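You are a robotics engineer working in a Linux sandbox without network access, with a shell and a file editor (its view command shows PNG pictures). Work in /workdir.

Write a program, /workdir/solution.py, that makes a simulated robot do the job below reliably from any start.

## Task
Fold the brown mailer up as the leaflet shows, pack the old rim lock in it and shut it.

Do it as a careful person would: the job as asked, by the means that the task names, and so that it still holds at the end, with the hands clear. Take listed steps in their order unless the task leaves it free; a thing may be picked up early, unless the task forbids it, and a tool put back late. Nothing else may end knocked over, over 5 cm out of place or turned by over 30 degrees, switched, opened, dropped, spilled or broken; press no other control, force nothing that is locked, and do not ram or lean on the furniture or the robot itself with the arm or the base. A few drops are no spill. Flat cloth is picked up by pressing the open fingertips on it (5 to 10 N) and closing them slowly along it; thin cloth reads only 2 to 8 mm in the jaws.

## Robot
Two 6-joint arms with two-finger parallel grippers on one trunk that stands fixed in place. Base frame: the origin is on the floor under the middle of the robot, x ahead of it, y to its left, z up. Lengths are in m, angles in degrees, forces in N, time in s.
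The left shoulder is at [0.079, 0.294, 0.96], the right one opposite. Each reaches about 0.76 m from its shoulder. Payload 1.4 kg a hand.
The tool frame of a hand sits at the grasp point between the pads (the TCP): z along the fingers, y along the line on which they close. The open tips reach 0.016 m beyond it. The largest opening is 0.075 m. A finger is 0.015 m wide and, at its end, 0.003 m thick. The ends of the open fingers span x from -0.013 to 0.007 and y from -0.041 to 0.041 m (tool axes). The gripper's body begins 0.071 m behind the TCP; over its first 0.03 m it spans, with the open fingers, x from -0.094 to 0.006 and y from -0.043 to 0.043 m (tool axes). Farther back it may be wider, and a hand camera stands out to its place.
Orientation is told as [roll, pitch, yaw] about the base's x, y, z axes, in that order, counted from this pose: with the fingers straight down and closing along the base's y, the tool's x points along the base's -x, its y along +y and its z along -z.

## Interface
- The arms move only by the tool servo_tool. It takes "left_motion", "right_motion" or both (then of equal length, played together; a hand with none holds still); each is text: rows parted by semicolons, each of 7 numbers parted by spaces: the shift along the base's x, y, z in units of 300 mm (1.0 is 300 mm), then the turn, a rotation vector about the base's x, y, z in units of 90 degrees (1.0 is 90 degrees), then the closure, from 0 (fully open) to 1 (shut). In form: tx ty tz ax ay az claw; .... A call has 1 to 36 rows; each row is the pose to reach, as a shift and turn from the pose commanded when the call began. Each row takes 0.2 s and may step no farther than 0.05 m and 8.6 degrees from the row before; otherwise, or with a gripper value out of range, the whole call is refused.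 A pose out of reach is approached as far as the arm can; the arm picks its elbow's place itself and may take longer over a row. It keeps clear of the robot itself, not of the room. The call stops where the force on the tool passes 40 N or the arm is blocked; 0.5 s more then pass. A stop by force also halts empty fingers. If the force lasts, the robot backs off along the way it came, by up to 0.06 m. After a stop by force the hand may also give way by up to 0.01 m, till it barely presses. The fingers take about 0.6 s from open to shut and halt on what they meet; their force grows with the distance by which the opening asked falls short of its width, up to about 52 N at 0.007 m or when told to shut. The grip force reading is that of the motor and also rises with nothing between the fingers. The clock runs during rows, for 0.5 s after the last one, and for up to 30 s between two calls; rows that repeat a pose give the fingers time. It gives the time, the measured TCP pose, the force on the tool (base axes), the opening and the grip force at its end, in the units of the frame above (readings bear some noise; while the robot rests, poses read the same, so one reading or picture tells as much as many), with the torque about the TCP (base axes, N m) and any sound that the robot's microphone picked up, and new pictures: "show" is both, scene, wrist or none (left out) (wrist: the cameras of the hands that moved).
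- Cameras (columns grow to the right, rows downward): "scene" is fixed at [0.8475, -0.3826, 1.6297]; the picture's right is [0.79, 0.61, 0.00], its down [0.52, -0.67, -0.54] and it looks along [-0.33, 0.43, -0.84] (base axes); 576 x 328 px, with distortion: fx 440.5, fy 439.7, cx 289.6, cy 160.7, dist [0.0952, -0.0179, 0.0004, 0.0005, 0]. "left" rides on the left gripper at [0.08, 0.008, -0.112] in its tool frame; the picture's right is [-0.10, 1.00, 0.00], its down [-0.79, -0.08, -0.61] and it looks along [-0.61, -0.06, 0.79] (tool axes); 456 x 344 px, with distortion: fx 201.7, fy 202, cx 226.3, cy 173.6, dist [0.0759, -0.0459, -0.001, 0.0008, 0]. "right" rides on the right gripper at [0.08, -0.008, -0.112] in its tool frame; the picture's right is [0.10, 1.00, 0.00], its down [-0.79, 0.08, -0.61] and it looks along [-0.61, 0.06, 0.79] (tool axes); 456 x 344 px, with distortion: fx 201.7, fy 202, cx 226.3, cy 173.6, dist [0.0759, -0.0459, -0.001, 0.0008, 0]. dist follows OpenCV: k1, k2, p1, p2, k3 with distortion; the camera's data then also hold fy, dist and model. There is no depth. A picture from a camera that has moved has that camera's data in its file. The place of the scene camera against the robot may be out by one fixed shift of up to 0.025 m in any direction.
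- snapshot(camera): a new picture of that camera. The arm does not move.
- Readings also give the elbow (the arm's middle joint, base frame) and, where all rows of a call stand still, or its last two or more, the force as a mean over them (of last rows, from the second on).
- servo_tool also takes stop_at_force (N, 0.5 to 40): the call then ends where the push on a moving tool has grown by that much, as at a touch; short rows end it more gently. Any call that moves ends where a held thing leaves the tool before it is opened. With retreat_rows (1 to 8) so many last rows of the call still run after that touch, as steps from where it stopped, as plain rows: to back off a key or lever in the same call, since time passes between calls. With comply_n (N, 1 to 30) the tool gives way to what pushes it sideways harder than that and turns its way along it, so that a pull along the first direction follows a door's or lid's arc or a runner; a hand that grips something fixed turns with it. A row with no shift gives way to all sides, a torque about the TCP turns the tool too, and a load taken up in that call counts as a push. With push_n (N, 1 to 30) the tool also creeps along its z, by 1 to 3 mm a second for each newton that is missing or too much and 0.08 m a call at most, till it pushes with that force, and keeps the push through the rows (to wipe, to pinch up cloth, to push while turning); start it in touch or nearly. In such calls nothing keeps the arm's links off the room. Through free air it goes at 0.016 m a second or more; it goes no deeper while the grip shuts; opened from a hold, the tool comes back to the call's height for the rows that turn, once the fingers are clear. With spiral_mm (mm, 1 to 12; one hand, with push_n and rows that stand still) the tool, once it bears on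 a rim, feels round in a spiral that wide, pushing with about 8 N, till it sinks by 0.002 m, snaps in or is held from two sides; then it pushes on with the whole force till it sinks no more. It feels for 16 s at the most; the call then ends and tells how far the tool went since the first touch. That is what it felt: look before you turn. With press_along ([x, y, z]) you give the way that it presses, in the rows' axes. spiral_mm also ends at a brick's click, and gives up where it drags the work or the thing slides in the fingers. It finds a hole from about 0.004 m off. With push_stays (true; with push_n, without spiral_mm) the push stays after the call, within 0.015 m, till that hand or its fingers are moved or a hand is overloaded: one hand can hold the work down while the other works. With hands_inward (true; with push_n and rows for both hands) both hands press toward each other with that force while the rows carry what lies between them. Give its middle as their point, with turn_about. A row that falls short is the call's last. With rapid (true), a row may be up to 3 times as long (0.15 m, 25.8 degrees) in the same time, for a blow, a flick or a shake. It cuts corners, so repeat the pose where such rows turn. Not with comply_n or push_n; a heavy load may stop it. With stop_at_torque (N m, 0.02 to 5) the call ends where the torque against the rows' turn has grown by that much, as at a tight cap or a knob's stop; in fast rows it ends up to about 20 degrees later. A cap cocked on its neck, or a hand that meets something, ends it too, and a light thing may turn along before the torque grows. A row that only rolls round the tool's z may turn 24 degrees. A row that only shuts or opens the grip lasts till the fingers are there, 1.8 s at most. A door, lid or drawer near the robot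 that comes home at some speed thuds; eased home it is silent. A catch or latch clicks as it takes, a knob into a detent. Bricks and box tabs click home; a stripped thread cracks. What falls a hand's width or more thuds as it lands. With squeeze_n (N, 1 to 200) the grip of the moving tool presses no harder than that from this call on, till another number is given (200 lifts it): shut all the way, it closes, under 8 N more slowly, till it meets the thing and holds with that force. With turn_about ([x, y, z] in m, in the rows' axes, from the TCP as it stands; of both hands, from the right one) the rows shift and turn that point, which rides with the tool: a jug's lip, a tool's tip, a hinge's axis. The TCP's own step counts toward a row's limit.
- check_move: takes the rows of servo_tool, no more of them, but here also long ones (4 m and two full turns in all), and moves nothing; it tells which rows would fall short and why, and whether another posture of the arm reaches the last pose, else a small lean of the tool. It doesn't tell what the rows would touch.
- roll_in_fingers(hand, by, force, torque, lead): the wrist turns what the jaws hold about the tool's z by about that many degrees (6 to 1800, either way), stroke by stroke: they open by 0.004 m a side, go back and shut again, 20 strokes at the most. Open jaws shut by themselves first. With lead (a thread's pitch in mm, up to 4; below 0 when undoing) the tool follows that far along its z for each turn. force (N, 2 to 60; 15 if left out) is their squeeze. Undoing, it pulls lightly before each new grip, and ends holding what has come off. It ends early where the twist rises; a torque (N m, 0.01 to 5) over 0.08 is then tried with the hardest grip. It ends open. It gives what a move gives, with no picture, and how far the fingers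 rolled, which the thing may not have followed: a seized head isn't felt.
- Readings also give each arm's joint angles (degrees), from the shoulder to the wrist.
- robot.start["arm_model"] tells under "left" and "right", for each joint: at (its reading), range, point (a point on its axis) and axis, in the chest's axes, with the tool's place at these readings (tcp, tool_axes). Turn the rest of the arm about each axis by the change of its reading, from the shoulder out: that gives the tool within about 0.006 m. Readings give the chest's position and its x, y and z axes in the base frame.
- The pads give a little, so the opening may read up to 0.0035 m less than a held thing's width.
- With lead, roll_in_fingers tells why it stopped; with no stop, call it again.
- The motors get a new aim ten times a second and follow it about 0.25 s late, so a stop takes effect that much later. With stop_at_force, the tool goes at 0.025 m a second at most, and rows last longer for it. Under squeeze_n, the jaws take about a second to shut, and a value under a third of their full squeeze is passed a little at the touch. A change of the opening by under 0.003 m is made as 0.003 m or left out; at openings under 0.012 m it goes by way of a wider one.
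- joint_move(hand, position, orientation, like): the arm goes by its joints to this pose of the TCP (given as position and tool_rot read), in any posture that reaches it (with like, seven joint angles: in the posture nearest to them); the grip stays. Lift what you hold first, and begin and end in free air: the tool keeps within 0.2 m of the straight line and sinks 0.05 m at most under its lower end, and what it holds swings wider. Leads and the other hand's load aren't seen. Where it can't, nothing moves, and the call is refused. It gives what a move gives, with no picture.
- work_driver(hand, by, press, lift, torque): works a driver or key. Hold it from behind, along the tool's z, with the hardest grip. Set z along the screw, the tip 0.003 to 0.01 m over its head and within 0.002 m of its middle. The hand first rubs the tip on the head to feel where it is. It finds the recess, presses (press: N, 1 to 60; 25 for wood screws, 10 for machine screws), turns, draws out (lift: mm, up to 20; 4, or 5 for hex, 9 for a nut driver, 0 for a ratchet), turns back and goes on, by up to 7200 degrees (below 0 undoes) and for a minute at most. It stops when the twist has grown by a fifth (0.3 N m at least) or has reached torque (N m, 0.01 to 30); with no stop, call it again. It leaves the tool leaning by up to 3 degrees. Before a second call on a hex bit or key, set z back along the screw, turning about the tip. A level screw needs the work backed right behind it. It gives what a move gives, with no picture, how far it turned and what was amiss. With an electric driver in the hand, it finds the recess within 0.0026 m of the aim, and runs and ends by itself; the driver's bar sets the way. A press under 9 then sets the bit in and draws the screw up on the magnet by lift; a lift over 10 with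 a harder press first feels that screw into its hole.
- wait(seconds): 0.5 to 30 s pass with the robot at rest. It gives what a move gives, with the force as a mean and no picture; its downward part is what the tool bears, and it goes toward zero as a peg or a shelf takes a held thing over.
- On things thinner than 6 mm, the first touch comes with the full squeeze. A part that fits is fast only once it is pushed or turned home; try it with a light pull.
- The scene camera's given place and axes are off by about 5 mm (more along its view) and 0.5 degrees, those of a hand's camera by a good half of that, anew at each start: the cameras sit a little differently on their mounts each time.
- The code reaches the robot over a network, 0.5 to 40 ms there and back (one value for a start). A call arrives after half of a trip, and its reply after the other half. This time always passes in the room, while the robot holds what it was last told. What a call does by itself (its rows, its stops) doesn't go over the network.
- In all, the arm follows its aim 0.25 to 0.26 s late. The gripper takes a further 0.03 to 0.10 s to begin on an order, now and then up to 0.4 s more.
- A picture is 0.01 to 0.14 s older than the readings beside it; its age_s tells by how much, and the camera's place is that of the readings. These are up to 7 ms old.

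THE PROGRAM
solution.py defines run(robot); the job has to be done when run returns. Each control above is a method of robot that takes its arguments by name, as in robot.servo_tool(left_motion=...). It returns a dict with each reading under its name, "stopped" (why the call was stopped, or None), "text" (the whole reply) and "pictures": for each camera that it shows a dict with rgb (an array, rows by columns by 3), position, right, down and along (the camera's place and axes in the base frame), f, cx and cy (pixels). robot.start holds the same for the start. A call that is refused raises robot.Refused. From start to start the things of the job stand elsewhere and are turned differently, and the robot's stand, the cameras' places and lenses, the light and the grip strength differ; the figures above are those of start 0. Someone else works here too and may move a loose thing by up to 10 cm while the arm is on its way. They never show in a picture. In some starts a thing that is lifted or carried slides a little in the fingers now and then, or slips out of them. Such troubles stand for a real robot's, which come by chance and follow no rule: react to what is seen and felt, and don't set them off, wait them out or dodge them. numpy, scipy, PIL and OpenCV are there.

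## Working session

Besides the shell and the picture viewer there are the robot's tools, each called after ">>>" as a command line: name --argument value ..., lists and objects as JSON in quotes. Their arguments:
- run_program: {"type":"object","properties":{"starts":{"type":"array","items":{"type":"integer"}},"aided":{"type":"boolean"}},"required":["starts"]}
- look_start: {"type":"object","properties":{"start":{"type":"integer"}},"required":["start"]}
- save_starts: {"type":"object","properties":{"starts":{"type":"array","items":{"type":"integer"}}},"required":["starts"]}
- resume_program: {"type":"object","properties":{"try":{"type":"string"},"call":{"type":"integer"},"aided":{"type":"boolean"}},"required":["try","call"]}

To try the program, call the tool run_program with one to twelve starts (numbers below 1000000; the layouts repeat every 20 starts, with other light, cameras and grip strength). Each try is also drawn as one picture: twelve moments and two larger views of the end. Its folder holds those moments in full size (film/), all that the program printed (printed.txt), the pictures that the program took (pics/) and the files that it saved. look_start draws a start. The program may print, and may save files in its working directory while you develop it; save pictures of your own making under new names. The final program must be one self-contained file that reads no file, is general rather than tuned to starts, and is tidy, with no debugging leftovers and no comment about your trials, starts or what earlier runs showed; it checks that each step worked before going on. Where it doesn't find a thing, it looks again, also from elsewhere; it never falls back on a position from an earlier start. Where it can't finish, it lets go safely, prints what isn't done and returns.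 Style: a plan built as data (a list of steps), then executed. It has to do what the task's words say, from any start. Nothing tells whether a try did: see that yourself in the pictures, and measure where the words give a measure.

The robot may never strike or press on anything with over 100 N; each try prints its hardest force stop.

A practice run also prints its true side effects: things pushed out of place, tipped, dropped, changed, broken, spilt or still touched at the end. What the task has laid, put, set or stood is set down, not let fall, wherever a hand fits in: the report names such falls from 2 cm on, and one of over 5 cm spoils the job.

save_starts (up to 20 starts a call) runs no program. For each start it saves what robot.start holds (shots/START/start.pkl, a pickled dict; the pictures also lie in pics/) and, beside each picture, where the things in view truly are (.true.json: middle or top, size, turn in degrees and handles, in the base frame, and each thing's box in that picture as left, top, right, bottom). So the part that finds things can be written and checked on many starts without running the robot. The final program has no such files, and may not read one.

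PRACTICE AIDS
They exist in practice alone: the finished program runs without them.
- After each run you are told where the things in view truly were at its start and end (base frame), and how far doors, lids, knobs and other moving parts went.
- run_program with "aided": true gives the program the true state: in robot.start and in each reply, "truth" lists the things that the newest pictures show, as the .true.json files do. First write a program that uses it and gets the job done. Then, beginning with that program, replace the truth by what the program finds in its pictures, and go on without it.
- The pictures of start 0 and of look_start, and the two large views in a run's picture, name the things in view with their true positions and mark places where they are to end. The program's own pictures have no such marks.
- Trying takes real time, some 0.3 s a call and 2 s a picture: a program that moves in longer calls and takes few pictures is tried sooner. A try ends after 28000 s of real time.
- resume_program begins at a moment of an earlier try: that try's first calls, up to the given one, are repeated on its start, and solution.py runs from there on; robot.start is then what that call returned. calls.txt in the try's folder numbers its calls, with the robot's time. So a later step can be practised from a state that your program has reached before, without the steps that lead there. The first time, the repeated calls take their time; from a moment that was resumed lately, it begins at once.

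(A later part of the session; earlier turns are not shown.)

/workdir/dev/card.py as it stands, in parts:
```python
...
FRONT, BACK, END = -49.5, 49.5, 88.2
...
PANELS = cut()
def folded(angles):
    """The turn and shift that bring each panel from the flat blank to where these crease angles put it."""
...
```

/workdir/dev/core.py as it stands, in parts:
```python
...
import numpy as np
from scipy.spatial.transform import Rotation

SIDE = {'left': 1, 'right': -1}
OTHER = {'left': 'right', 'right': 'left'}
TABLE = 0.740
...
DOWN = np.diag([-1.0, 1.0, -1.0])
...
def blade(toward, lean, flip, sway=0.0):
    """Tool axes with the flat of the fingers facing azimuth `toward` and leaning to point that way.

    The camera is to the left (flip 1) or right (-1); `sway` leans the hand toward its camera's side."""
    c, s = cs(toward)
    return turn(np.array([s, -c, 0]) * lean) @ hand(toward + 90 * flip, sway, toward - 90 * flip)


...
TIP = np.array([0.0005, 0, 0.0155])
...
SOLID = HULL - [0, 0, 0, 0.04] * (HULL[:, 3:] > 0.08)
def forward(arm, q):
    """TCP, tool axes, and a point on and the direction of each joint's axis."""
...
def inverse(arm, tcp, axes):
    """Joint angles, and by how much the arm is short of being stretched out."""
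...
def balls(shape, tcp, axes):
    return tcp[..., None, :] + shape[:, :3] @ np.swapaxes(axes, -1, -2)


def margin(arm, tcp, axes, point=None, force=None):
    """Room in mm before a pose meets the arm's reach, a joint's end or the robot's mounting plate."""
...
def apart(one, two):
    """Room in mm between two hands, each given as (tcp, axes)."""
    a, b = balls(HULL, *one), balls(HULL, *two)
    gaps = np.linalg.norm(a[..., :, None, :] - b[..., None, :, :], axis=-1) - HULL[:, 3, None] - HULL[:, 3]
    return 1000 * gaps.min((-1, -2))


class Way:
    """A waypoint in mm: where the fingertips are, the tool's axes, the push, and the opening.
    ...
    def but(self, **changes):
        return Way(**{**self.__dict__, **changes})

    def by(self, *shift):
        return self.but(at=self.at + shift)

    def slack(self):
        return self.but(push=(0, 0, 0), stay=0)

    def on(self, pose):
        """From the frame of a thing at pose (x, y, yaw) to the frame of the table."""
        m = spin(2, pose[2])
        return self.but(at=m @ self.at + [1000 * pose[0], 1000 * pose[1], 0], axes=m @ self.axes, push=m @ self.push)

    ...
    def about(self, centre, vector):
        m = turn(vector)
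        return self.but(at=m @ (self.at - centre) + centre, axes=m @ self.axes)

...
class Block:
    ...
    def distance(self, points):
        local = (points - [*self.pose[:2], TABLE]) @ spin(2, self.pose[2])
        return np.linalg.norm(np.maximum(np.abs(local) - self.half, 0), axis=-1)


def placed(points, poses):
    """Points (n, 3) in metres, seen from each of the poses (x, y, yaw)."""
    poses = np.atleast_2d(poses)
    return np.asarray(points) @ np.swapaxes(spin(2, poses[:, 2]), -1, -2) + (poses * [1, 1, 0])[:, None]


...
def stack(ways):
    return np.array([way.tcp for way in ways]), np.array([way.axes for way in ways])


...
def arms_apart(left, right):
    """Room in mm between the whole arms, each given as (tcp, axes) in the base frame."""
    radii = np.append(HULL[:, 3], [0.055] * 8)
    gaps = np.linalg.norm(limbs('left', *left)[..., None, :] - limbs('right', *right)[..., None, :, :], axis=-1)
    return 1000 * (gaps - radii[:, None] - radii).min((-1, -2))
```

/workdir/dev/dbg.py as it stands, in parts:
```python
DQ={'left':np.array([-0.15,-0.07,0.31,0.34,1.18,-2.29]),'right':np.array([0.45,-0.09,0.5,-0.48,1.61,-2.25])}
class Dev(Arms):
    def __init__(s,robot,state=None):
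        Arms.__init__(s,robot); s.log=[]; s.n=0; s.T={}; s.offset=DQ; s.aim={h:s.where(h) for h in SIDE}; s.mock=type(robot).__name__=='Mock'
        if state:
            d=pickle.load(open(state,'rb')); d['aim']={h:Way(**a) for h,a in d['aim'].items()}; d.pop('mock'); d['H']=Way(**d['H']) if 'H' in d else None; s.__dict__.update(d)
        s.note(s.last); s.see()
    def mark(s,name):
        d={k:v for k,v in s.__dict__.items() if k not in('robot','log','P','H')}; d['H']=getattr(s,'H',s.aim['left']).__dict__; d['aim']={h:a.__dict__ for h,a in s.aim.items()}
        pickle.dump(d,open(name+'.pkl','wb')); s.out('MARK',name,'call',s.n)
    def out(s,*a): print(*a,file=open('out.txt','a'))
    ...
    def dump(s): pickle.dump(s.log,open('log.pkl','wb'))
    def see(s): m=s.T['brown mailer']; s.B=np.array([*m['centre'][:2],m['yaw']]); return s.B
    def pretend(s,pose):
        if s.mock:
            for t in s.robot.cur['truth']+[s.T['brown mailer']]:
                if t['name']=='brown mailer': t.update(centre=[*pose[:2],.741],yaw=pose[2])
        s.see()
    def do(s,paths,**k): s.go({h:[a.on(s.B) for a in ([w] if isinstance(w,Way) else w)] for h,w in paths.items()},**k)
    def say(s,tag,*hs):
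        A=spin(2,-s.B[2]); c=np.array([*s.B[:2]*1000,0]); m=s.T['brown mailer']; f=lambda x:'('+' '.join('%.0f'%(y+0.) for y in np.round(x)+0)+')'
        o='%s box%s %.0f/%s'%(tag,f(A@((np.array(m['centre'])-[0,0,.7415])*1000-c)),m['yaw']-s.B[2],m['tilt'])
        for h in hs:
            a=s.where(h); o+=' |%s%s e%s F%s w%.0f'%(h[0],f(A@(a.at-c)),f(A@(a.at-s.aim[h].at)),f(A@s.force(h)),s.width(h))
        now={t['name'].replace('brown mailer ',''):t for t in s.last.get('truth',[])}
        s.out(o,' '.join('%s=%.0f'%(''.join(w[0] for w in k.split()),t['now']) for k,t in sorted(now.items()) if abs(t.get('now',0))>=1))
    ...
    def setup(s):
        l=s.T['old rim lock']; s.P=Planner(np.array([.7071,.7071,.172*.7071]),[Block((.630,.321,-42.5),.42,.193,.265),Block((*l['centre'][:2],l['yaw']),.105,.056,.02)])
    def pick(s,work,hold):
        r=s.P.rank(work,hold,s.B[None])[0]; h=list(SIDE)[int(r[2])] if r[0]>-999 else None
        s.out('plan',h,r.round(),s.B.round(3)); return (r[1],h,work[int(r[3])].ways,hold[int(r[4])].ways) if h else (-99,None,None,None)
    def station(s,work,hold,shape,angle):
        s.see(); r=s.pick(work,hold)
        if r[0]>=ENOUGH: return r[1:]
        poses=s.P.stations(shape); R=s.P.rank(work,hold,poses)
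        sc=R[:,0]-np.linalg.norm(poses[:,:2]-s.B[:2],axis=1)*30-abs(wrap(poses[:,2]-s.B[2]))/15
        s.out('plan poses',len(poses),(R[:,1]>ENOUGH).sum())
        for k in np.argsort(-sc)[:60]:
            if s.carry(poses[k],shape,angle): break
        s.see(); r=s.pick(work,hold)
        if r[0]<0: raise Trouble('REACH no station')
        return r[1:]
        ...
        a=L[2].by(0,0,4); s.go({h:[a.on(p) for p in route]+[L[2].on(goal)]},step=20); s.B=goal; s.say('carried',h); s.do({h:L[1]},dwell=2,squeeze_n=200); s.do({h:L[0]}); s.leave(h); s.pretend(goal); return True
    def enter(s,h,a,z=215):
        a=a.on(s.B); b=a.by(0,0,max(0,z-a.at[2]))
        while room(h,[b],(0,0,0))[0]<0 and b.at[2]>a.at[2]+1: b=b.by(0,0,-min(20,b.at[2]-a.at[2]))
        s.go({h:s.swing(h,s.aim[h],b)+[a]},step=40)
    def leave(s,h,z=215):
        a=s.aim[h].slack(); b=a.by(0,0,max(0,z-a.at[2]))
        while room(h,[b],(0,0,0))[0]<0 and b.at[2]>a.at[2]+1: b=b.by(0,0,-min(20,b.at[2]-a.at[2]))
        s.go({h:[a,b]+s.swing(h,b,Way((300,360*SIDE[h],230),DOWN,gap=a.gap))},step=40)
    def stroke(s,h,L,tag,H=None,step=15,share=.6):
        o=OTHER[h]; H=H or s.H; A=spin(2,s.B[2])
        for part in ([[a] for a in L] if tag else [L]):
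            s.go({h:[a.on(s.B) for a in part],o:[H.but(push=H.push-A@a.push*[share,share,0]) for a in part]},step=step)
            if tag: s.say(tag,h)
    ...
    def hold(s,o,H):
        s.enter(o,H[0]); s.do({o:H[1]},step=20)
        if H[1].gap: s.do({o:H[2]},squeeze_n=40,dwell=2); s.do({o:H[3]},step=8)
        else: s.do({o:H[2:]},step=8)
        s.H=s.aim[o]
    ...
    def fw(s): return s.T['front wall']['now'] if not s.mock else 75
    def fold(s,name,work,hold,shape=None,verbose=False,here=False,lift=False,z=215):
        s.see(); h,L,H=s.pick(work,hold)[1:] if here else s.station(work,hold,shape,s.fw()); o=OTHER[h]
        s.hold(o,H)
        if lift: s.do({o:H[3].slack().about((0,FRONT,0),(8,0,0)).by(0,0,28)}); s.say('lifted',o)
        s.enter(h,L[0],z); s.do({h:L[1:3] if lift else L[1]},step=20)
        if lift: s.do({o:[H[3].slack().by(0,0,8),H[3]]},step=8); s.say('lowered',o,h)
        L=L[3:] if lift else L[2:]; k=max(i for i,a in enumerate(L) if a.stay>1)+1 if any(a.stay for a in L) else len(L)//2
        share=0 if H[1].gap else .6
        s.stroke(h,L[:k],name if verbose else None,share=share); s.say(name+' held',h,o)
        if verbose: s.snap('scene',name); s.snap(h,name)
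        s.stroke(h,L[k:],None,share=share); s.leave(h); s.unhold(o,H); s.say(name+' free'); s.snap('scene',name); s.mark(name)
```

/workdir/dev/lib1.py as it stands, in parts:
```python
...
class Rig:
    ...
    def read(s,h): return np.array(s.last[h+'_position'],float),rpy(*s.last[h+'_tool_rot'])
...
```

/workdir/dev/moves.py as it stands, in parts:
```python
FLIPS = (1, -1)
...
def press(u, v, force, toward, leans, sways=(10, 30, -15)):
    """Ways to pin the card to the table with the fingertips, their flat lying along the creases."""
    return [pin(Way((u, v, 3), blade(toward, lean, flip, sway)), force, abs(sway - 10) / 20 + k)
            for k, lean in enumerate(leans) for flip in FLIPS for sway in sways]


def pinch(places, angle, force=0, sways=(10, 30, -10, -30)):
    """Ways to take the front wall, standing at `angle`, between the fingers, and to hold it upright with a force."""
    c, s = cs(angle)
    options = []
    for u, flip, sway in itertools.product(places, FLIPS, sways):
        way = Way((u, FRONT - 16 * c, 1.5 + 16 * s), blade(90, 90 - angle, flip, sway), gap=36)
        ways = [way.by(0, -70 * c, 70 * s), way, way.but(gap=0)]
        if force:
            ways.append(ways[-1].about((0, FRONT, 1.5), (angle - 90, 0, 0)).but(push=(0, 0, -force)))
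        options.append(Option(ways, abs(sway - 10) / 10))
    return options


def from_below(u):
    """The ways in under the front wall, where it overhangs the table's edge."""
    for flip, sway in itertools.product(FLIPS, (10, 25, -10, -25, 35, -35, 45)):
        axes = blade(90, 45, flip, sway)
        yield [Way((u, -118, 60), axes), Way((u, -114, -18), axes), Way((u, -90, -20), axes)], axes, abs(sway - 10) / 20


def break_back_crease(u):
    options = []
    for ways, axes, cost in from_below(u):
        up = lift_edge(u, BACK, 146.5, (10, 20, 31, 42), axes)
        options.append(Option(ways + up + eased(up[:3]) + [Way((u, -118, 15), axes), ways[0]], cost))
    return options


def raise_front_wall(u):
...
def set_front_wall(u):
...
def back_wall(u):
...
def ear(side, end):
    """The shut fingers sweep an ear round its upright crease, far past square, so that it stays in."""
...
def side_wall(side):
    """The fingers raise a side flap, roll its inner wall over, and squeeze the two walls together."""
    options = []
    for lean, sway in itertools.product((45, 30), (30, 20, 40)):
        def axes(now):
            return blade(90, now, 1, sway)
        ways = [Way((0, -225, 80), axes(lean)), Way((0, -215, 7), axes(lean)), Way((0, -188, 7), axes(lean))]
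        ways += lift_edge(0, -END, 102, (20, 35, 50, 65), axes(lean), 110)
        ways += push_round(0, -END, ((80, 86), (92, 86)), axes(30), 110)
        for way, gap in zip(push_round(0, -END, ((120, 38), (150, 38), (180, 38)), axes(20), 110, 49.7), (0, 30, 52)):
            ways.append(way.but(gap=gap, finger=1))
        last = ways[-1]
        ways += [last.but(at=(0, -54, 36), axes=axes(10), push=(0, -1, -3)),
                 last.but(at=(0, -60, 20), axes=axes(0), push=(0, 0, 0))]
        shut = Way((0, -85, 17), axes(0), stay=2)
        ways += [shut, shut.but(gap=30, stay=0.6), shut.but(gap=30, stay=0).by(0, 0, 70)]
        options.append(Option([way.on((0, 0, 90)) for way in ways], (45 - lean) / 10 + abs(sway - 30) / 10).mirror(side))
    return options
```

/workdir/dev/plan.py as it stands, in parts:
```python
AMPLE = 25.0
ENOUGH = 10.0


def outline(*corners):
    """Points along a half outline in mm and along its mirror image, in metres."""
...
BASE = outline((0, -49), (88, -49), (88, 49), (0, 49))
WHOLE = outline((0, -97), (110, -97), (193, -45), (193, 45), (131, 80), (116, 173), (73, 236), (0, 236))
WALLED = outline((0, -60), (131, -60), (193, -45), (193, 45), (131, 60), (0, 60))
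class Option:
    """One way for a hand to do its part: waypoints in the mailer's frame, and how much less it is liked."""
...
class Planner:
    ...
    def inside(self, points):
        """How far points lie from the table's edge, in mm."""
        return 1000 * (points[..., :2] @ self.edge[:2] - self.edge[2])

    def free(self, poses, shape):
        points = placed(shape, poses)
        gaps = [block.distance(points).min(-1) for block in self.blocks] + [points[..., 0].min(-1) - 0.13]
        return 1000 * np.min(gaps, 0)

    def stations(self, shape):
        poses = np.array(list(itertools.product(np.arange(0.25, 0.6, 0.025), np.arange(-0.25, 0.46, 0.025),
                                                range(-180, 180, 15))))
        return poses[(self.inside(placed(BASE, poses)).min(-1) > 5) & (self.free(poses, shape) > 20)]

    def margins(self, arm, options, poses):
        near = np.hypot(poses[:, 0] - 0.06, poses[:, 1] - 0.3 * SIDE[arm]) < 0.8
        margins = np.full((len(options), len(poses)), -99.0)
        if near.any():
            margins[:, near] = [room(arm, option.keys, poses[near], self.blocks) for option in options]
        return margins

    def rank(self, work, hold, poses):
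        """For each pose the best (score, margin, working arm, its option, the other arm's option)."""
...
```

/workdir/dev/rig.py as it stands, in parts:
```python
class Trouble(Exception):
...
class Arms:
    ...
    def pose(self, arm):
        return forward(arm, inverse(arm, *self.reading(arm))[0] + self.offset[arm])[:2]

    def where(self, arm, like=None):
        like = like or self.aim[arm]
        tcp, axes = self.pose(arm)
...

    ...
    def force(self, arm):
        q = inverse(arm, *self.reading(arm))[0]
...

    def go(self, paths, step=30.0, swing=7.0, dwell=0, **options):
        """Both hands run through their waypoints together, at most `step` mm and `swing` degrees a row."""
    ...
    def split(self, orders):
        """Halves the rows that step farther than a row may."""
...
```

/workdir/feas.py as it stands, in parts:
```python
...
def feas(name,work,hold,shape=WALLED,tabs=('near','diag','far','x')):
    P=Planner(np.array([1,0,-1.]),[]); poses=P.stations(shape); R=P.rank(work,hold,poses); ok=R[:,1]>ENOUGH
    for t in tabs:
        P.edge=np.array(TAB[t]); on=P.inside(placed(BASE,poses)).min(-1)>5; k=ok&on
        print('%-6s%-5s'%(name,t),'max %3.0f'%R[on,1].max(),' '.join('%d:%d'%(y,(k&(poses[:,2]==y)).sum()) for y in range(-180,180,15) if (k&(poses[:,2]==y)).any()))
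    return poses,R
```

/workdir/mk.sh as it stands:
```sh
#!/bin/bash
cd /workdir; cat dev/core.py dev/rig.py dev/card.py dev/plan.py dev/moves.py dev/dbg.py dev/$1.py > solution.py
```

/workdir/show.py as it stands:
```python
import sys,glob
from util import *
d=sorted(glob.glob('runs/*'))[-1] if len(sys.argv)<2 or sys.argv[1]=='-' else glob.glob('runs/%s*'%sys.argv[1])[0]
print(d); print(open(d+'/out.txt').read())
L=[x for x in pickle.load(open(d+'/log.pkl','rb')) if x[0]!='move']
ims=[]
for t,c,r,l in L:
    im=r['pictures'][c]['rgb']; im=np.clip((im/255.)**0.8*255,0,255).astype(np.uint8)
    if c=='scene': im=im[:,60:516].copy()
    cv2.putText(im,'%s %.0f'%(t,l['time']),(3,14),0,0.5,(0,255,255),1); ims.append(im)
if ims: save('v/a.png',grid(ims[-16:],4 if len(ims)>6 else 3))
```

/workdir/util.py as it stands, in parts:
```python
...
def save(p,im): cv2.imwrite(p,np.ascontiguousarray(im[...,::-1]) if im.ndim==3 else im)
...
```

```bash
cd /workdir; python3 - <<'E'
s=open('dev/plan.py').read()
a=s.index('    def stations(');b=s.index('    def margins(')
s=s[:a]+'''    def grid(self, pose):
        """Poses all over the reachable table, with `pose` among them, and its index."""
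        lines = [at + step * np.arange(math.ceil((low - at) / step), math.ceil((high - at) / step))
                 for at, step, low, high in zip(pose, STEPS, np.minimum(pose, (0.24, -0.25, pose[2] - 180)),
                                                np.maximum(pose + 1e-6, (0.6, 0.46, pose[2] + 179)))]
        return np.stack(np.meshgrid(*lines, indexing='ij'), -1), tuple(np.abs(a - b).argmin() for a, b in zip(lines, pose))

    def allowed(self, poses, shape):
        return np.minimum(self.inside(placed(BASE, poses)).min(-1) + 10, self.free(poses, shape)) - 15

    def trips(self, pose, shape, grasps):
        """The poses that the mailer can be slid to, what that costs, and a function that gives the legs of the trip."""
        grid, start = self.grid(pose)
        poses = grid.reshape(-1, 3)
        allowed = self.allowed(poses, shape)
        near = np.flatnonzero(allowed > min(0, allowed.reshape(grid.shape[:3])[start] - 1))
        toll = np.full((2 * len(grasps), len(poses)), np.inf, np.float32)
        margins = np.concatenate([self.margins(arm, grasps, poses[near]) for arm in SIDE])
        toll[:, near] = np.where(margins > 0, 0.5 + np.maximum(15 - margins, 0) / 5 + np.maximum(-allowed[near], 0), np.inf)
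        toll = toll.reshape(-1, *grid.shape[:3])
        change = np.array([6 + grasp.cost for grasp in grasps] * 2, np.float32)[:, None, None, None]
        cost, loose = np.full_like(toll, np.inf), np.full(grid.shape[:3], np.inf, np.float32)
        loose[start] = 0
        for _ in range(80):
            wide = np.pad(cost, ((0, 0), (1, 1), (1, 1), (0, 0)), constant_values=np.inf)
            before = np.minimum.reduce([wide[:, 2:, 1:-1], wide[:, :-2, 1:-1], wide[:, 1:-1, 2:], wide[:, 1:-1, :-2],
                                        np.roll(cost, 1, 3), np.roll(cost, -1, 3), loose + change])
            if np.array_equal(cost, before + toll):
                break
            cost = before + toll
            loose = np.minimum(loose, cost.min(0))

        def legs(goal):
            at, found = np.unravel_index(goal, loose.shape), []
            while at != start:
                k, route = cost[(slice(None), *at)].argmin(), [grid[at]]
                while True:
                    steps = [(at[0] + i, at[1] + j, (at[2] + n) % loose.shape[2]) for i, j, n in NEIGHBOURS
                             if 0 <= at[0] + i < loose.shape[0] and 0 <= at[1] + j < loose.shape[1]]
                    step = min(steps, key=lambda index: cost[k][index])
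                    if loose[at] + change[k] <= cost[k][step]:
                        break
                    at = step
                    route.insert(0, grid[at])
                found.insert(0, (list(SIDE)[k // len(grasps)], grasps[k % len(grasps)], route))
            return found

        return poses, np.where(allowed > 0, loose.ravel(), np.inf), legs

'''+s[b:]
s=s.replace("ENOUGH = 10.0\n","ENOUGH = 10.0\nSTEPS = (0.025, 0.025, 15.0)\nNEIGHBOURS = [(1, 0, 0), (-1, 0, 0), (0, 1, 0), (0, -1, 0), (0, 0, 1), (0, 0, -1)]\n")
open('dev/plan.py','w').write(s)
s=open('dev/dbg.py').read()
a=s.index('    def station(');b=s.index('    def enter(')
s=s[:a]+'''    def station(s,work,hold,shape,angle,ahead=()):
        s.see(); r=s.pick(work,hold)
        if r[0]>=ENOUGH: return r[1:]
        poses,cost,legs=s.P.trips(s.B,shape,pinch((35,-35,60,-60),angle)); k=np.flatnonzero(np.isfinite(cost))
        R=s.P.rank(work,hold,poses[k]); sc=2*R[:,0]-cost[k]; ok=R[:,1]>ENOUGH
        for w,hh in ahead:
            ok[ok]=s.P.rank(w,hh,poses[k][ok])[:,1]>ENOUGH+5; sc+=12*ok
            if not ok.any(): break
        for h,o,route in legs(k[np.argmax(sc)]): s.carry(h,o.ways,route)
        s.see(); r=s.pick(work,hold)
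        if r[0]<0: raise Trouble('REACH no station')
        return r[1:]
    def carry(s,h,L,route):
        s.see(); goal=route[-1]; s.out('plan carry',h,len(route),goal.round(3)); s.enter(h,L[0]); s.do({h:L[1]},step=20); s.do({h:L[2]},squeeze_n=25,dwell=2)
        a=L[2].by(0,0,4); s.go({h:[a.on(p) for p in route]+[L[2].on(goal)]},step=25); s.B=goal; s.say('carried',h); s.do({h:L[1]},dwell=2,squeeze_n=200); s.do({h:L[0]}); s.leave(h); s.pretend(goal)
'''+s[b:]
s=s.replace("lift=False,z=215):","lift=False,z=215,ahead=()):").replace("s.station(work,hold,shape,s.fw())","s.station(work,hold,shape,s.fw(),ahead)")
s=s.replace("H[3].slack().about((0,FRONT,0),(8,0,0)).by(0,0,28)","H[3].slack().about((0,BACK,0),(-22,0,0))").replace("s.do({o:[H[3].slack().by(0,0,8),H[3]]},step=8)","s.do({o:[H[3].slack().about((0,BACK,0),(-5,0,0)),H[3]]},step=8)")
open('dev/dbg.py','w').write(s)
s=open('feas.py').read()
s=s.replace("poses=P.stations(shape);","poses=P.grid(np.array([.4,0,0.]))[0].reshape(-1,3); poses=poses[P.allowed(poses,shape)>0];")
open('feas.py','w').write(s)
s=open('dev/moves.py').read()
s=s.replace("ways = [Way((0, -225, 80), axes(lean)), Way((0, -215, 7), axes(lean)), Way((0, -188, 7), axes(lean))]","ways = [Way((-15, -235, 80), axes(lean)), Way((-15, -215, 7), axes(lean)), Way((-15, -182, 7), axes(lean))]")
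open('dev/moves.py','w').write(s)
E
cat > dev/e16.py <<'E'
def run(robot):
    g=Dev(robot,'/workdir/runs/031_start3/m1.pkl'); g.setup()
    E=lambda side,end:(ear(side,end),pinch((-35*side,-60*side),g.fw(),6))
    S=lambda side:(side_wall(side),pinch((-35*side,-55*side),g.fw(),10))
    try:
        g.fold('pre',break_back_crease(40),press(30,64,8,270,(20,0,40)),here=True,z=60)
        g.fold('f1',raise_front_wall(40),press(30,16,20,270,(20,0,40)),here=True,z=60)
        g.fold('b',back_wall(30),press(30,-18,18,90,(35,)),WHOLE)
        g.fold('f2',set_front_wall(0),press(0,14,18,90,(0,),(10,30,-15,-30)),WALLED)
        Q=((1,FRONT),(1,BACK),(-1,FRONT),(-1,BACK))
        for k,q in enumerate(Q): g.fold('e%d'%k,*E(*q),WALLED,ahead=[E(*x) for x in Q[k+1:]]+[S(-1),S(1)])
        g.fold('s1',*S(-1),WALLED,verbose=True,lift=True,ahead=[S(1)])
    except Trouble as e: g.out(e)
    finally: g.dump()
E
./mk.sh e16; time python3 mock.py 3 runs/031_start3/m1.pkl
```

```text
plan right [23. 25.  1.  5.  3.] [  0.347  -0.077 -43.   ]
plan right [23. 25.  1.  5.  3.] [  0.347  -0.077 -43.   ]
plan left [-19. -15.   0.   7.   2.] [  0.347  -0.077 -43.   ]
plan carry right 10 [ 0.422 -0.027 17.   ]
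plan left [24. 25.  0.  6.  0.] [ 0.422 -0.027 17.   ]
plan right [19. 21.  1.  0.  7.] [ 0.422 -0.027 17.   ]
plan None [-999. -999. -999. -999. -999.] [ 0.422 -0.027 17.   ]
plan carry right 9 [ 3.72e-01 -2.70e-02 -7.30e+01]
plan carry left 9 [  0.447  -0.127 -88.   ]
plan right [25. 25.  1.  0.  8.] [  0.447  -0.127 -88.   ]
plan right [23. 25.  1.  4.  8.] [  0.447  -0.127 -88.   ]
plan left [24. 25.  0.  1.  4.] [  0.447  -0.127 -88.   ]
plan left [23. 25.  0.  4.  4.] [  0.447  -0.127 -88.   ]
plan left [15. 20.  0.  1. 11.] [  0.447  -0.127 -88.   ]
 t=391
real	0m8.310s
user	0m8.368s
sys	0m0.119s
```

>>> resume_program --try "031_start3" --call 10 --aided true

```text
start 3: the program ran to its end; ended at 96 s after 31 calls; force stops 0; side effects: none; picture: runs/038_start3/film.png
truly, at the start (base frame, m): brown mailer middle [0.392, -0.008, 0.741], turned -16.0 degrees; old rim lock middle [0.588, -0.172, 0.75], turned 35.0 degrees; brown mailer inside top [0.393, -0.004, 0.743], turned -16.0 degrees; brown mailer front wall middle [0.373, -0.078, 0.741], turned to 0.0 degrees (shut 90.0, open 0.0); brown mailer left back ear middle [0.31, 0.09, 0.741], turned to 0.0 degrees (shut 90.0, open 0.0); brown mailer left inner wall middle [0.232, 0.037, 0.741], turned to 0.0 degrees (shut 90.0, open 0.0); brown mailer left wall top middle [0.258, 0.03, 0.741], turned to -0.0 degrees (shut 90.0, open 0.0); brown mailer left outer wall middle [0.284, 0.023, 0.741], turned to -0.0 degrees (shut 90.0, open 0.0); brown mailer left front ear middle [0.271, -0.048, 0.741], turned to -0.0 degrees (shut 90.0, open 0.0); brown mailer right front ear middle [0.475, -0.106, 0.741], turned to -0.0 degrees (shut 90.0, open 0.0); brown mailer left lid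 wing middle [0.341, 0.159, 0.741], turned to 0.0 degrees (shut 90.0, open 0.0); brown mailer back wall middle [0.412, 0.063, 0.741], turned to -0.0 degrees (shut 90.0, open 0.0); brown mailer lid middle [0.432, 0.132, 0.741], turned to -0.0 degrees (shut 90.0, open 0.0); brown mailer right outer wall middle [0.501, -0.038, 0.741], turned to -0.0 degrees (shut 90.0, open 0.0); brown mailer right wall top middle [0.527, -0.045, 0.741], turned to 0.0 degrees (shut 90.0, open 0.0); brown mailer tuck flap middle [0.45, 0.198, 0.741], turned to -0.0 degrees (shut 90.0, open 0.0)
truly, at the end (base frame, m): brown mailer middle [0.407, -0.008, 0.754], turned -6.0 degrees; old rim lock middle [0.588, -0.172, 0.75], turned 35.0 degrees; brown mailer inside top [0.407, -0.004, 0.755], turned -6.0 degrees; brown mailer tuck flap middle [0.428, 0.203, 0.742], turned to 0.0 degrees (shut 90.0, open 0.0); brown mailer left lid wing middle [0.328, 0.145, 0.742], turned to 0.0 degrees (shut 90.0, open 0.0); brown mailer lid middle [0.421, 0.135, 0.742], turned to 0.3 degrees (shut 90.0, open 0.0); mailer leaflet middle [0.633, 0.319, 0.873], turned -43.0 degrees; brown mailer left front ear middle [0.296, -0.049, 0.789], turned to 0.0 degrees (shut 90.0, open 0.0); brown mailer front wall middle [0.401, -0.06, 0.79], turned to 64.4 degrees (shut 90.0, open 0.0); brown mailer left back ear middle [0.308, 0.073, 0.742], turned to 0.1 degrees (shut 90.0, open 0.0); brown mailer back wall middle [0.414, 0.064, 0.742], turned to 14.5 degrees (shut 90.0, open 0.0); brown mailer right lid wing middle [0.515, 0.127, 0.742], turned to 0.0 degrees (shut 90.0, open 0.0); brown mailer right front ear middle [0.507, -0.07, 0.789], turned to 1.5 degrees (shut 90.0, open 0.0); brown mailer left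 wall top middle [0.268, 0.006, 0.755], turned to 0.0 degrees (shut 90.0, open 0.0); brown mailer left inner wall middle [0.241, 0.009, 0.755], turned to 0.0 degrees (shut 90.0, open 0.0); brown mailer left outer wall middle [0.295, 0.003, 0.755], turned to 0.7 degrees (shut 90.0, open 0.0)
truly, parts that move: brown mailer front wall turns from 90 (shut) to 0 (open) degrees: 0 at the start, 0 to 119.3 on the way, 64.4 at the end; brown mailer left back ear turns from 90 (shut) to 0 (open) degrees: 0 at the start, 0 to 0.1 on the way, 0.1 at the end; brown mailer left inner wall turns from 90 (shut) to 0 (open) degrees: 0 at the start, 0 to 0 on the way, 0 at the end; brown mailer left wall top turns from 90 (shut) to 0 (open) degrees: -0 at the start, -0 to -0 on the way, 0 at the end; brown mailer left outer wall turns from 90 (shut) to 0 (open) degrees: -0 at the start, -0 to 1.7 on the way, 0.7 at the end; brown mailer left front ear turns from 90 (shut) to 0 (open) degrees: -0 at the start, -0 to -0 on the way, 0 at the end; brown mailer right front ear turns from 90 (shut) to 0 (open) degrees: -0 at the start, -0 to 8.8 on the way, 1.5 at the end; brown mailer left lid wing turns from 90 (shut) to 0 (open) degrees: 0 at the start, 0 to 0 on the way, 0 at the end
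```

```bash
cd /workdir; python3 show.py | grep -v "^plan" | grep -v '^$'
```

```text
runs/038_start3
pre held box(-1 17 33) 0/42 |r(40 -51 81) e(0 -1 1) F(-1 2 0) w0 |l(27 66 3) e(-3 2 0) F(0 -1 -9) w0 bw=42 fw=5 rfe=9 row=1
pre free box(-1 3 -1) 0/0 fw=1 rfe=1 row=1
MARK pre call 22
f1 held box(0 1 -1) 1/0 |r(42 -38 31) e(2 1 -4) F(0 3 -1) w0 |l(27 15 1) e(-3 -1 -2) F(0 -2 -19) w0 bw=15 fw=119 rfe=1
f1 free box(1 4 13) 1/15 fw=64 rfe=1
MARK f1 call 34
carried box(-17 31 0) -11/1 |r(37 -57 15) e(2 -1 -1) F(0 1 -1) w0 bw=15 fw=64 rfe=1
REACH no station
```

```bash
cd /workdir; python3 - <<'E'
s=open('dev/moves.py').read()
a=s.index('def pinch(');b=s.index('def from_below')
s=s[:a]+'''def pinch(places, force=0, sways=(10, 30, -10, -30)):
    """Ways to take the front wall between the fingers and to hold it upright, pressing down with a force."""
    options = []
    for u, flip, sway in itertools.product(places, FLIPS, sways):
        way = Way((u, FRONT, 15), blade(90, 0, flip, sway))
        wide = way.by(0, -5, 0).but(gap=68)
        options.append(Option([wide.by(0, 0, 75), wide, way, way.but(push=(0, 0, -force))], abs(sway - 10) / 10))
    return options


'''+s[b:]
open('dev/moves.py','w').write(s)
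s=open('dev/dbg.py').read()
s=s.replace("pinch((35,-35,60,-60),angle)","pinch((35,-35,60,-60))").replace("squeeze_n=25,dwell=2","squeeze_n=40,dwell=4").replace("squeeze_n=40,dwell=2","squeeze_n=40,dwell=4")
open('dev/dbg.py','w').write(s)
s=open('dev/e16.py').read()
s=s.replace("g.fw(),","").replace("031_start3/m1","038_start3/f1").replace("        g.fold('pre'","        #g.fold('pre'").replace("        g.fold('f1'","        #g.fold('f1'")
open('dev/e16.py','w').write(s)
E
./mk.sh e16; time python3 mock.py 3 runs/038_start3/f1.pkl
```

```text
plan left [-25. -21.   0.   7.   2.] [  0.351  -0.072 -42.   ]
plan carry right 10 [ 0.426 -0.022 18.   ]
plan left [24. 25.  0.  6.  0.] [ 0.426 -0.022 18.   ]
plan right [19. 21.  1.  0.  7.] [ 0.426 -0.022 18.   ]
plan None [-999. -999. -999. -999. -999.] [ 0.426 -0.022 18.   ]
plan carry left 14 [ 4.26e-01 -7.20e-02 -8.70e+01]
plan right [24. 25.  1.  1.  0.] [ 4.26e-01 -7.20e-02 -8.70e+01]
plan right [15. 17.  1.  4.  0.] [ 4.26e-01 -7.20e-02 -8.70e+01]
plan left [20. 20.  0.  1.  4.] [ 4.26e-01 -7.20e-02 -8.70e+01]
plan left [20. 22.  0.  4.  4.] [ 4.26e-01 -7.20e-02 -8.70e+01]
plan left [20. 25.  0.  4. 13.] [ 4.26e-01 -7.20e-02 -8.70e+01]
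 t=376
real	0m8.018s
user	0m8.073s
sys	0m0.129s
```

>>> resume_program --try "038_start3" --call 34 --aided true

```text
start 3: the program ran to its end; ended at 196 s after 40 calls; force stops 0; side effects: none; picture: runs/039_start3/film.png
truly, at the start (base frame, m): brown mailer middle [0.392, -0.008, 0.741], turned -16.0 degrees; old rim lock middle [0.588, -0.172, 0.75], turned 35.0 degrees; brown mailer inside top [0.393, -0.004, 0.743], turned -16.0 degrees; brown mailer front wall middle [0.373, -0.078, 0.741], turned to 0.0 degrees (shut 90.0, open 0.0); brown mailer left back ear middle [0.31, 0.09, 0.741], turned to 0.0 degrees (shut 90.0, open 0.0); brown mailer left inner wall middle [0.232, 0.037, 0.741], turned to 0.0 degrees (shut 90.0, open 0.0); brown mailer left wall top middle [0.258, 0.03, 0.741], turned to -0.0 degrees (shut 90.0, open 0.0); brown mailer left outer wall middle [0.284, 0.023, 0.741], turned to -0.0 degrees (shut 90.0, open 0.0); brown mailer left front ear middle [0.271, -0.048, 0.741], turned to -0.0 degrees (shut 90.0, open 0.0); brown mailer right front ear middle [0.475, -0.106, 0.741], turned to -0.0 degrees (shut 90.0, open 0.0); brown mailer left lid wing middle [0.341, 0.159, 0.741], turned to 0.0 degrees (shut 90.0, open 0.0); brown mailer back wall middle [0.412, 0.063, 0.741], turned to -0.0 degrees (shut 90.0, open 0.0); brown mailer lid middle [0.432, 0.132, 0.741], turned to -0.0 degrees (shut 90.0, open 0.0); brown mailer right outer wall middle [0.501, -0.038, 0.741], turned to -0.0 degrees (shut 90.0, open 0.0); brown mailer right wall top middle [0.527, -0.045, 0.741], turned to 0.0 degrees (shut 90.0, open 0.0); brown mailer tuck flap middle [0.45, 0.198, 0.741], turned to -0.0 degrees (shut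 90.0, open 0.0)
truly, at the end (base frame, m): brown mailer middle [0.458, -0.158, 0.741], turned 40.0 degrees; old rim lock middle [0.589, -0.172, 0.75], turned 35.0 degrees; brown mailer inside top [0.455, -0.155, 0.743], turned 40.0 degrees; brown mailer left lid wing middle [0.344, -0.168, 0.837], turned to 0.0 degrees (shut 90.0, open 0.0); brown mailer left inner wall middle [0.331, -0.265, 0.742], turned to -0.0 degrees (shut 90.0, open 0.0); brown mailer left front ear middle [0.416, -0.273, 0.761], turned to 0.0 degrees (shut 90.0, open 0.0); brown mailer left wall top middle [0.351, -0.248, 0.742], turned to 0.0 degrees (shut 90.0, open 0.0); brown mailer left back ear middle [0.342, -0.185, 0.764], turned to -1.1 degrees (shut 90.0, open 0.0); brown mailer left outer wall middle [0.372, -0.23, 0.742], turned to 0.1 degrees (shut 90.0, open 0.0); brown mailer tuck flap middle [0.409, -0.1, 0.904], turned to -1.0 degrees (shut 90.0, open 0.0); brown mailer lid middle [0.416, -0.108, 0.836], turned to 1.2 degrees (shut 90.0, open 0.0); brown mailer front wall middle [0.498, -0.205, 0.762], turned to 58.8 degrees (shut 90.0, open 0.0); brown mailer back wall middle [0.424, -0.117, 0.765], turned to 80.1 degrees (shut 90.0, open 0.0); mailer leaflet middle [0.633, 0.319, 0.873], turned -43.0 degrees; brown mailer right lid wing middle [0.488, -0.047, 0.837], turned to 0.0 degrees (shut 90.0, open 0.0); brown mailer right front ear middle [0.578, -0.136, 0.761], turned to 1.2 degrees (shut 90.0, open 0.0)
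truly, parts that move: brown mailer front wall turns from 90 (shut) to 0 (open) degrees: 0 at the start, 0 to 119.3 on the way, 58.8 at the end; brown mailer left back ear turns from 90 (shut) to 0 (open) degrees: 0 at the start, -1.1 to 0.1 on the way, -1.1 at the end; brown mailer left inner wall turns from 90 (shut) to 0 (open) degrees: 0 at the start, 0 to 0 on the way, -0 at the end; brown mailer left wall top turns from 90 (shut) to 0 (open) degrees: -0 at the start, -0 to -0 on the way, 0 at the end; brown mailer left outer wall turns from 90 (shut) to 0 (open) degrees: -0 at the start, -0 to 1.7 on the way, 0.1 at the end; brown mailer left front ear turns from 90 (shut) to 0 (open) degrees: -0 at the start, -0 to -0 on the way, 0 at the end; brown mailer right front ear turns from 90 (shut) to 0 (open) degrees: -0 at the start, -0 to 8.8 on the way, 1.2 at the end; brown mailer left lid wing turns from 90 (shut) to 0 (open) degrees: 0 at the start, 0 to 0 on the way, 0 at the end
```

```bash
cd /workdir; python3 show.py | grep -v "^plan" | grep -v '^$'
```

```text
runs/039_start3
carried box(1 2 6) 0/8 |r(36 -49 17) e(1 0 2) F(0 0 -1) w2 bw=14 fw=82 rfe=1
b held box(0 0 -1) 0/0 |l(34 9 46) e(4 -10 19) F(1 -7 -13) w0 |r(27 -18 -1) e(-3 0 -4) F(0 2 -17) w0 bw=139 fw=59 l=-13 rbe=-9 rfe=1 tf=-2
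b free box(0 0 -1) 0/0 bw=80 fw=58 lbe=-1 rbe=-1 tf=-1
MARK b call 54
f2 held box(0 0 -1) 0/0 |r(-11 -16 14) e(-11 6 -12) F(0 0 -1) w0 |l(-4 13 3) e(-4 -1 0) F(1 -2 -19) w0 bw=80 fw=59 lbe=-1 rbe=-1 rfe=1
f2 free box(1 0 -1) 0/0 bw=80 fw=58 lbe=-1 rbe=-1 tf=-1
MARK f2 call 67
carried box(69 23 -1) 129/0 |l(-60 -48 20) e(0 2 5) F(0 0 -1) w0 bw=85 fw=58 lbe=-1 l=1 rbe=-1 rfe=1
REACH no station
```

```bash
cd /workdir; cat > film.py <<'E'
import sys,glob,cv2
from util import *
d=sorted(glob.glob('runs/*'))[-1] if sys.argv[1]=='-' else glob.glob('runs/%s*'%sys.argv[1])[0]
F=sorted(glob.glob(d+'/film/*'))[int(sys.argv[2]):int(sys.argv[3])]; ims=[]
for f in F:
    im=np.clip((cv2.imread(f)[30:330,100:450,::-1]/255.)**.75*255,0,255).astype(np.uint8).copy(); cv2.putText(im,f.split('_')[-1][:-4],(3,14),0,.5,(0,255,255)); ims.append(im)
save('v/a.png',grid(ims,4))
E
python3 film.py - 7 11; tail -11 runs/039_start3/calls.txt | tr '\n' ';'; grep plan runs/039_start3/out.txt | tail -4; tail -c 600 runs/039_start3/printed.txt
```

```text
64 166.2 s servo_tool;65 167.3 s servo_tool;66 173.5 s servo_tool;67 173.6 s snapshot;68 180.8 s servo_tool;69 182.2 s servo_tool;70 183.7 s servo_tool;71 190.3 s servo_tool;72 191.4 s servo_tool;73 192.6 s servo_tool;74 196.3 s servo_tool;plan right [19. 21.  1.  0.  7.] [ 0.427 -0.02  19.   ]
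plan None [-999. -999. -999. -999. -999.] [ 0.428 -0.02  19.   ]
plan carry left 15 [  0.428  -0.095 -86.   ]
plan None [-999. -999. -999. -999. -999.] [ 0.458 -0.158 40.   ]
```

View /workdir/v/a.png

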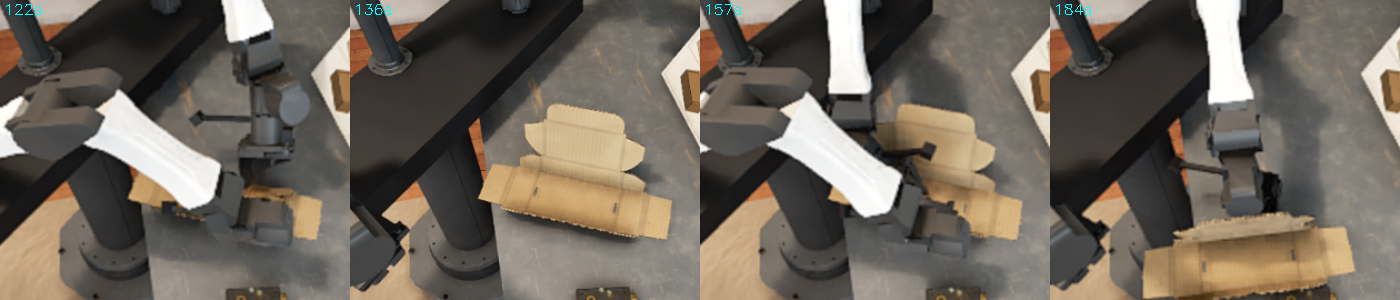

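```bash
cd /workdir; cat >> dev/card.py <<'E'


def spread(corners, step):
    """Points over a panel and along its outline, about `step` apart."""
    corners = np.array(corners, np.float32)
    ranges = [np.arange(low + step / 2, high, step) for low, high in zip(corners.min(0), corners.max(0))]
    points = [p for p in itertools.product(*ranges) if cv2.pointPolygonTest(corners, p, False) > 0]
    for a, b in zip(corners, np.roll(corners, -1, 0)):
        points += list(np.linspace(a, b, 1 + int(math.dist(a, b) / step), endpoint=False))
    return np.column_stack([points, np.zeros(len(points))])


DOTS = {name: spread(panel[3], 30) for name, panel in PANELS.items()}


def dots(angles):
    """Points all over the mailer in metres, as it stands on the table with these crease angles."""
    frames = folded(angles)
    return np.concatenate([DOTS[name] @ frames[name][0].T + frames[name][1] for name in PANELS]) / 1000 + [0, 0, TABLE]
E
cat >> dev/plan.py <<'E'

    def clearance(self, arm, q, other, card):
        """Room in mm round an arm with joint angles q, given the other hand's pose and points on the mailer."""
        tcp, axes = forward(arm, q)[:2]
        at = balls(SOLID, tcp, axes)
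        gaps = [block.distance(at) for block in self.blocks]
        gaps += [np.where(self.inside(at) > -60, at[..., 2] - TABLE, 1), card.query(at, distance_upper_bound=0.2)[0]]
        return np.minimum.reduce([1000 * (np.min(gaps, 0) - SOLID[:, 3]).min(-1), margin(arm, tcp, axes) + 25,
                                  arms_apart(*((tcp, axes), other)[::SIDE[arm]]) + 10])

    def route(self, arm, start, end, other, card):
        """Joint angles along a free way from one waypoint to another, and the least room on it."""
        a, b = (inverse(arm, way.tcp, way.axes)[0] for way in (start, end))
        card, random, t = cKDTree(card), np.random.default_rng(0), np.linspace(0, 1, 25)[:, None]
        shapes = np.stack([3 * t * (1 - t) ** 2, 3 * t * t * (1 - t)])
        allowance = np.maximum(35 - self.clearance(arm, np.array([a, b]), other, card), 0) * np.hstack([1 - t, t]) ** 6
        bends, best = np.zeros((1, 2, 1, 6)), (-np.inf,)
        for scatter in (30, 20, 12, 6, 0):
            paths = a + (b - a) * t + (bends * shapes).sum(1)
            least = np.minimum(self.clearance(arm, paths, other, card) + allowance.sum(1), 30).min(-1)
            score = least - np.abs(np.diff(paths, axis=1)).sum((1, 2)) / 40
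            k = score.argmax()
            best = max(best, (score[k], least[k], paths[k], bends[k]), key=lambda entry: entry[0])
            if best[1] >= 30 and not best[3].any():
                break
            bends = best[3] + random.normal(0, scatter, (150, 2, 1, 6))
        return best[2], best[1]
E
sed -i 's/^from scipy.spatial.transform import Rotation/from scipy.spatial import cKDTree\nfrom scipy.spatial.transform import Rotation/' dev/core.py
python3 - <<'E'
s=open('/workdir/dev/dbg.py').read()
a=s.index('    def enter(');b=s.index('    def stroke(')
s=s[:a]+'''    def angles(s): return {k:s.T[n]['now'] for k in PANELS for n in [NAMES.get(k)] if n in s.T} if not s.mock else s.A
    def travel(s,h,a):
        o=s.aim[OTHER[h]]; b=s.aim[h]; Q,m=s.P.route(h,b,a,(o.tcp,o.axes),placed(dots(s.angles()),s.B)[0])
        if m<15: s.out('plan route',h,round(m))
        tcp,axes=forward(h,Q)[:2]; W=[Way((p+R@TIP-[0,0,TABLE])*1000,R,gap=a.gap) for p,R in zip(tcp,axes)]
        s.go({h:W[2:-1:2]+[a]},step=45,swing=8)
    def enter(s,h,a,z=0): s.travel(h,a.on(s.B))
    def leave(s,h): s.travel(h,Way((280,400*SIDE[h],260),DOWN,gap=s.aim[h].gap))
'''+s[b:]
s=s.replace("class Dev(Arms):","""NAMES={'front':'front wall','back':'back wall','lid':'lid','tuck':'tuck flap'}
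for sd in SIDE: NAMES.update({sd+' '+a:sd+' '+b for a,b in (('front ear','front ear'),('back ear','back ear'),('outer','outer wall'),('top','wall top'),('inner','inner wall'),('wing','lid wing'))})
class Dev(Arms):
    A={'front':70,'back':80}""")
open('/workdir/dev/dbg.py','w').write(s)
s=open('/workdir/dev/e16.py').read()
s=s.replace("038_start3/f1","039_start3/b").replace("        g.fold('b'","        #g.fold('b'").replace("set_front_wall(0),press(0,14","set_front_wall(30),press(25,14")
open('/workdir/dev/e16.py','w').write(s)
E
./mk.sh e16; time python3 mock.py 3 runs/039_start3/b.pkl
```

```text
plan right [12. 14.  1.  0.  7.] [ 0.427 -0.02  19.   ]
plan None [-999. -999. -999. -999. -999.] [ 0.427 -0.02  19.   ]
plan carry left 15 [  0.427  -0.095 -86.   ]
plan right [24. 25.  1.  1.  0.] [  0.427  -0.095 -86.   ]
plan right [20. 22.  1.  4.  0.] [  0.427  -0.095 -86.   ]
plan left [18. 18.  0.  1.  4.] [  0.427  -0.095 -86.   ]
plan left [23. 25.  0.  4.  4.] [  0.427  -0.095 -86.   ]
plan left [20. 25.  0.  4. 13.] [  0.427  -0.095 -86.   ]
 t=367
real	0m7.746s
user	0m7.571s
sys	0m0.368s
```

>>> resume_program --try "039_start3" --call 54 --aided true

```text
start 3: the program ran to its end; ended at 385 s after 109 calls; force stops 0; side effects: none; picture: runs/040_start3/film.png
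truly, at the start (base frame, m): brown mailer middle [0.392, -0.008, 0.741], turned -16.0 degrees; old rim lock middle [0.588, -0.172, 0.75], turned 35.0 degrees; brown mailer inside top [0.393, -0.004, 0.743], turned -16.0 degrees; brown mailer front wall middle [0.373, -0.078, 0.741], turned to 0.0 degrees (shut 90.0, open 0.0); brown mailer left back ear middle [0.31, 0.09, 0.741], turned to 0.0 degrees (shut 90.0, open 0.0); brown mailer left inner wall middle [0.232, 0.037, 0.741], turned to 0.0 degrees (shut 90.0, open 0.0); brown mailer left wall top middle [0.258, 0.03, 0.741], turned to -0.0 degrees (shut 90.0, open 0.0); brown mailer left outer wall middle [0.284, 0.023, 0.741], turned to -0.0 degrees (shut 90.0, open 0.0); brown mailer left front ear middle [0.271, -0.048, 0.741], turned to -0.0 degrees (shut 90.0, open 0.0); brown mailer right front ear middle [0.475, -0.106, 0.741], turned to -0.0 degrees (shut 90.0, open 0.0); brown mailer left lid wing middle [0.341, 0.159, 0.741], turned to 0.0 degrees (shut 90.0, open 0.0); brown mailer back wall middle [0.412, 0.063, 0.741], turned to -0.0 degrees (shut 90.0, open 0.0); brown mailer lid middle [0.432, 0.132, 0.741], turned to -0.0 degrees (shut 90.0, open 0.0); brown mailer right outer wall middle [0.501, -0.038, 0.741], turned to -0.0 degrees (shut 90.0, open 0.0); brown mailer right wall top middle [0.527, -0.045, 0.741], turned to 0.0 degrees (shut 90.0, open 0.0); brown mailer tuck flap middle [0.45, 0.198, 0.741], turned to -0.0 degrees (shut 90.0, open 0.0)
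truly, at the end (base frame, m): brown mailer middle [0.451, -0.103, 0.741], turned -88.0 degrees; old rim lock middle [0.588, -0.172, 0.75], turned 35.0 degrees; brown mailer inside top [0.455, -0.103, 0.743], turned -88.0 degrees; brown mailer right front ear middle [0.416, -0.189, 0.77], turned to 90.1 degrees (shut 90.0, open 0.0); brown mailer right inner wall middle [0.455, -0.27, 0.742], turned to 0.1 degrees (shut 90.0, open 0.0); brown mailer right wall top middle [0.455, -0.243, 0.742], turned to -0.1 degrees (shut 90.0, open 0.0); brown mailer right lid wing middle [0.53, -0.195, 0.834], turned to -0.1 degrees (shut 90.0, open 0.0); brown mailer right outer wall middle [0.454, -0.216, 0.742], turned to 0.4 degrees (shut 90.0, open 0.0); brown mailer right back ear middle [0.489, -0.192, 0.769], turned to 77.7 degrees (shut 90.0, open 0.0); brown mailer front wall middle [0.393, -0.105, 0.764], turned to 69.7 degrees (shut 90.0, open 0.0); mailer leaflet middle [0.633, 0.319, 0.873], turned -43.0 degrees; brown mailer tuck flap middle [0.547, -0.101, 0.899], turned to -1.3 degrees (shut 90.0, open 0.0); brown mailer lid middle [0.527, -0.101, 0.834], turned to -0.5 degrees (shut 90.0, open 0.0); brown mailer back wall middle [0.507, -0.102, 0.765], turned to 73.8 degrees (shut 90.0, open 0.0)
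truly, parts that move: brown mailer front wall turns from 90 (shut) to 0 (open) degrees: 0 at the start, 0 to 118.8 on the way, 69.7 at the end; brown mailer left back ear turns from 90 (shut) to 0 (open) degrees: 0 at the start, -1.1 to 132.5 on the way, 77.4 at the end; brown mailer left inner wall turns from 90 (shut) to 0 (open) degrees: 0 at the start, 0 to 123.4 on the way, 67.2 at the end; brown mailer left wall top turns from 90 (shut) to 0 (open) degrees: -0 at the start, -0 to 68.2 on the way, 33 at the end; brown mailer left outer wall turns from 90 (shut) to 0 (open) degrees: -0 at the start, -0 to 90.6 on the way, 50.6 at the end; brown mailer left front ear turns from 90 (shut) to 0 (open) degrees: -0 at the start, -0 to 154.6 on the way, 90.2 at the end; brown mailer right front ear turns from 90 (shut) to 0 (open) degrees: -0 at the start, -0 to 153.5 on the way, 90.1 at the end; brown mailer left lid wing turns from 90 (shut) to 0 (open) degrees: 0 at the start, 0 to 0.8 on the way, 0.8 at the end
```

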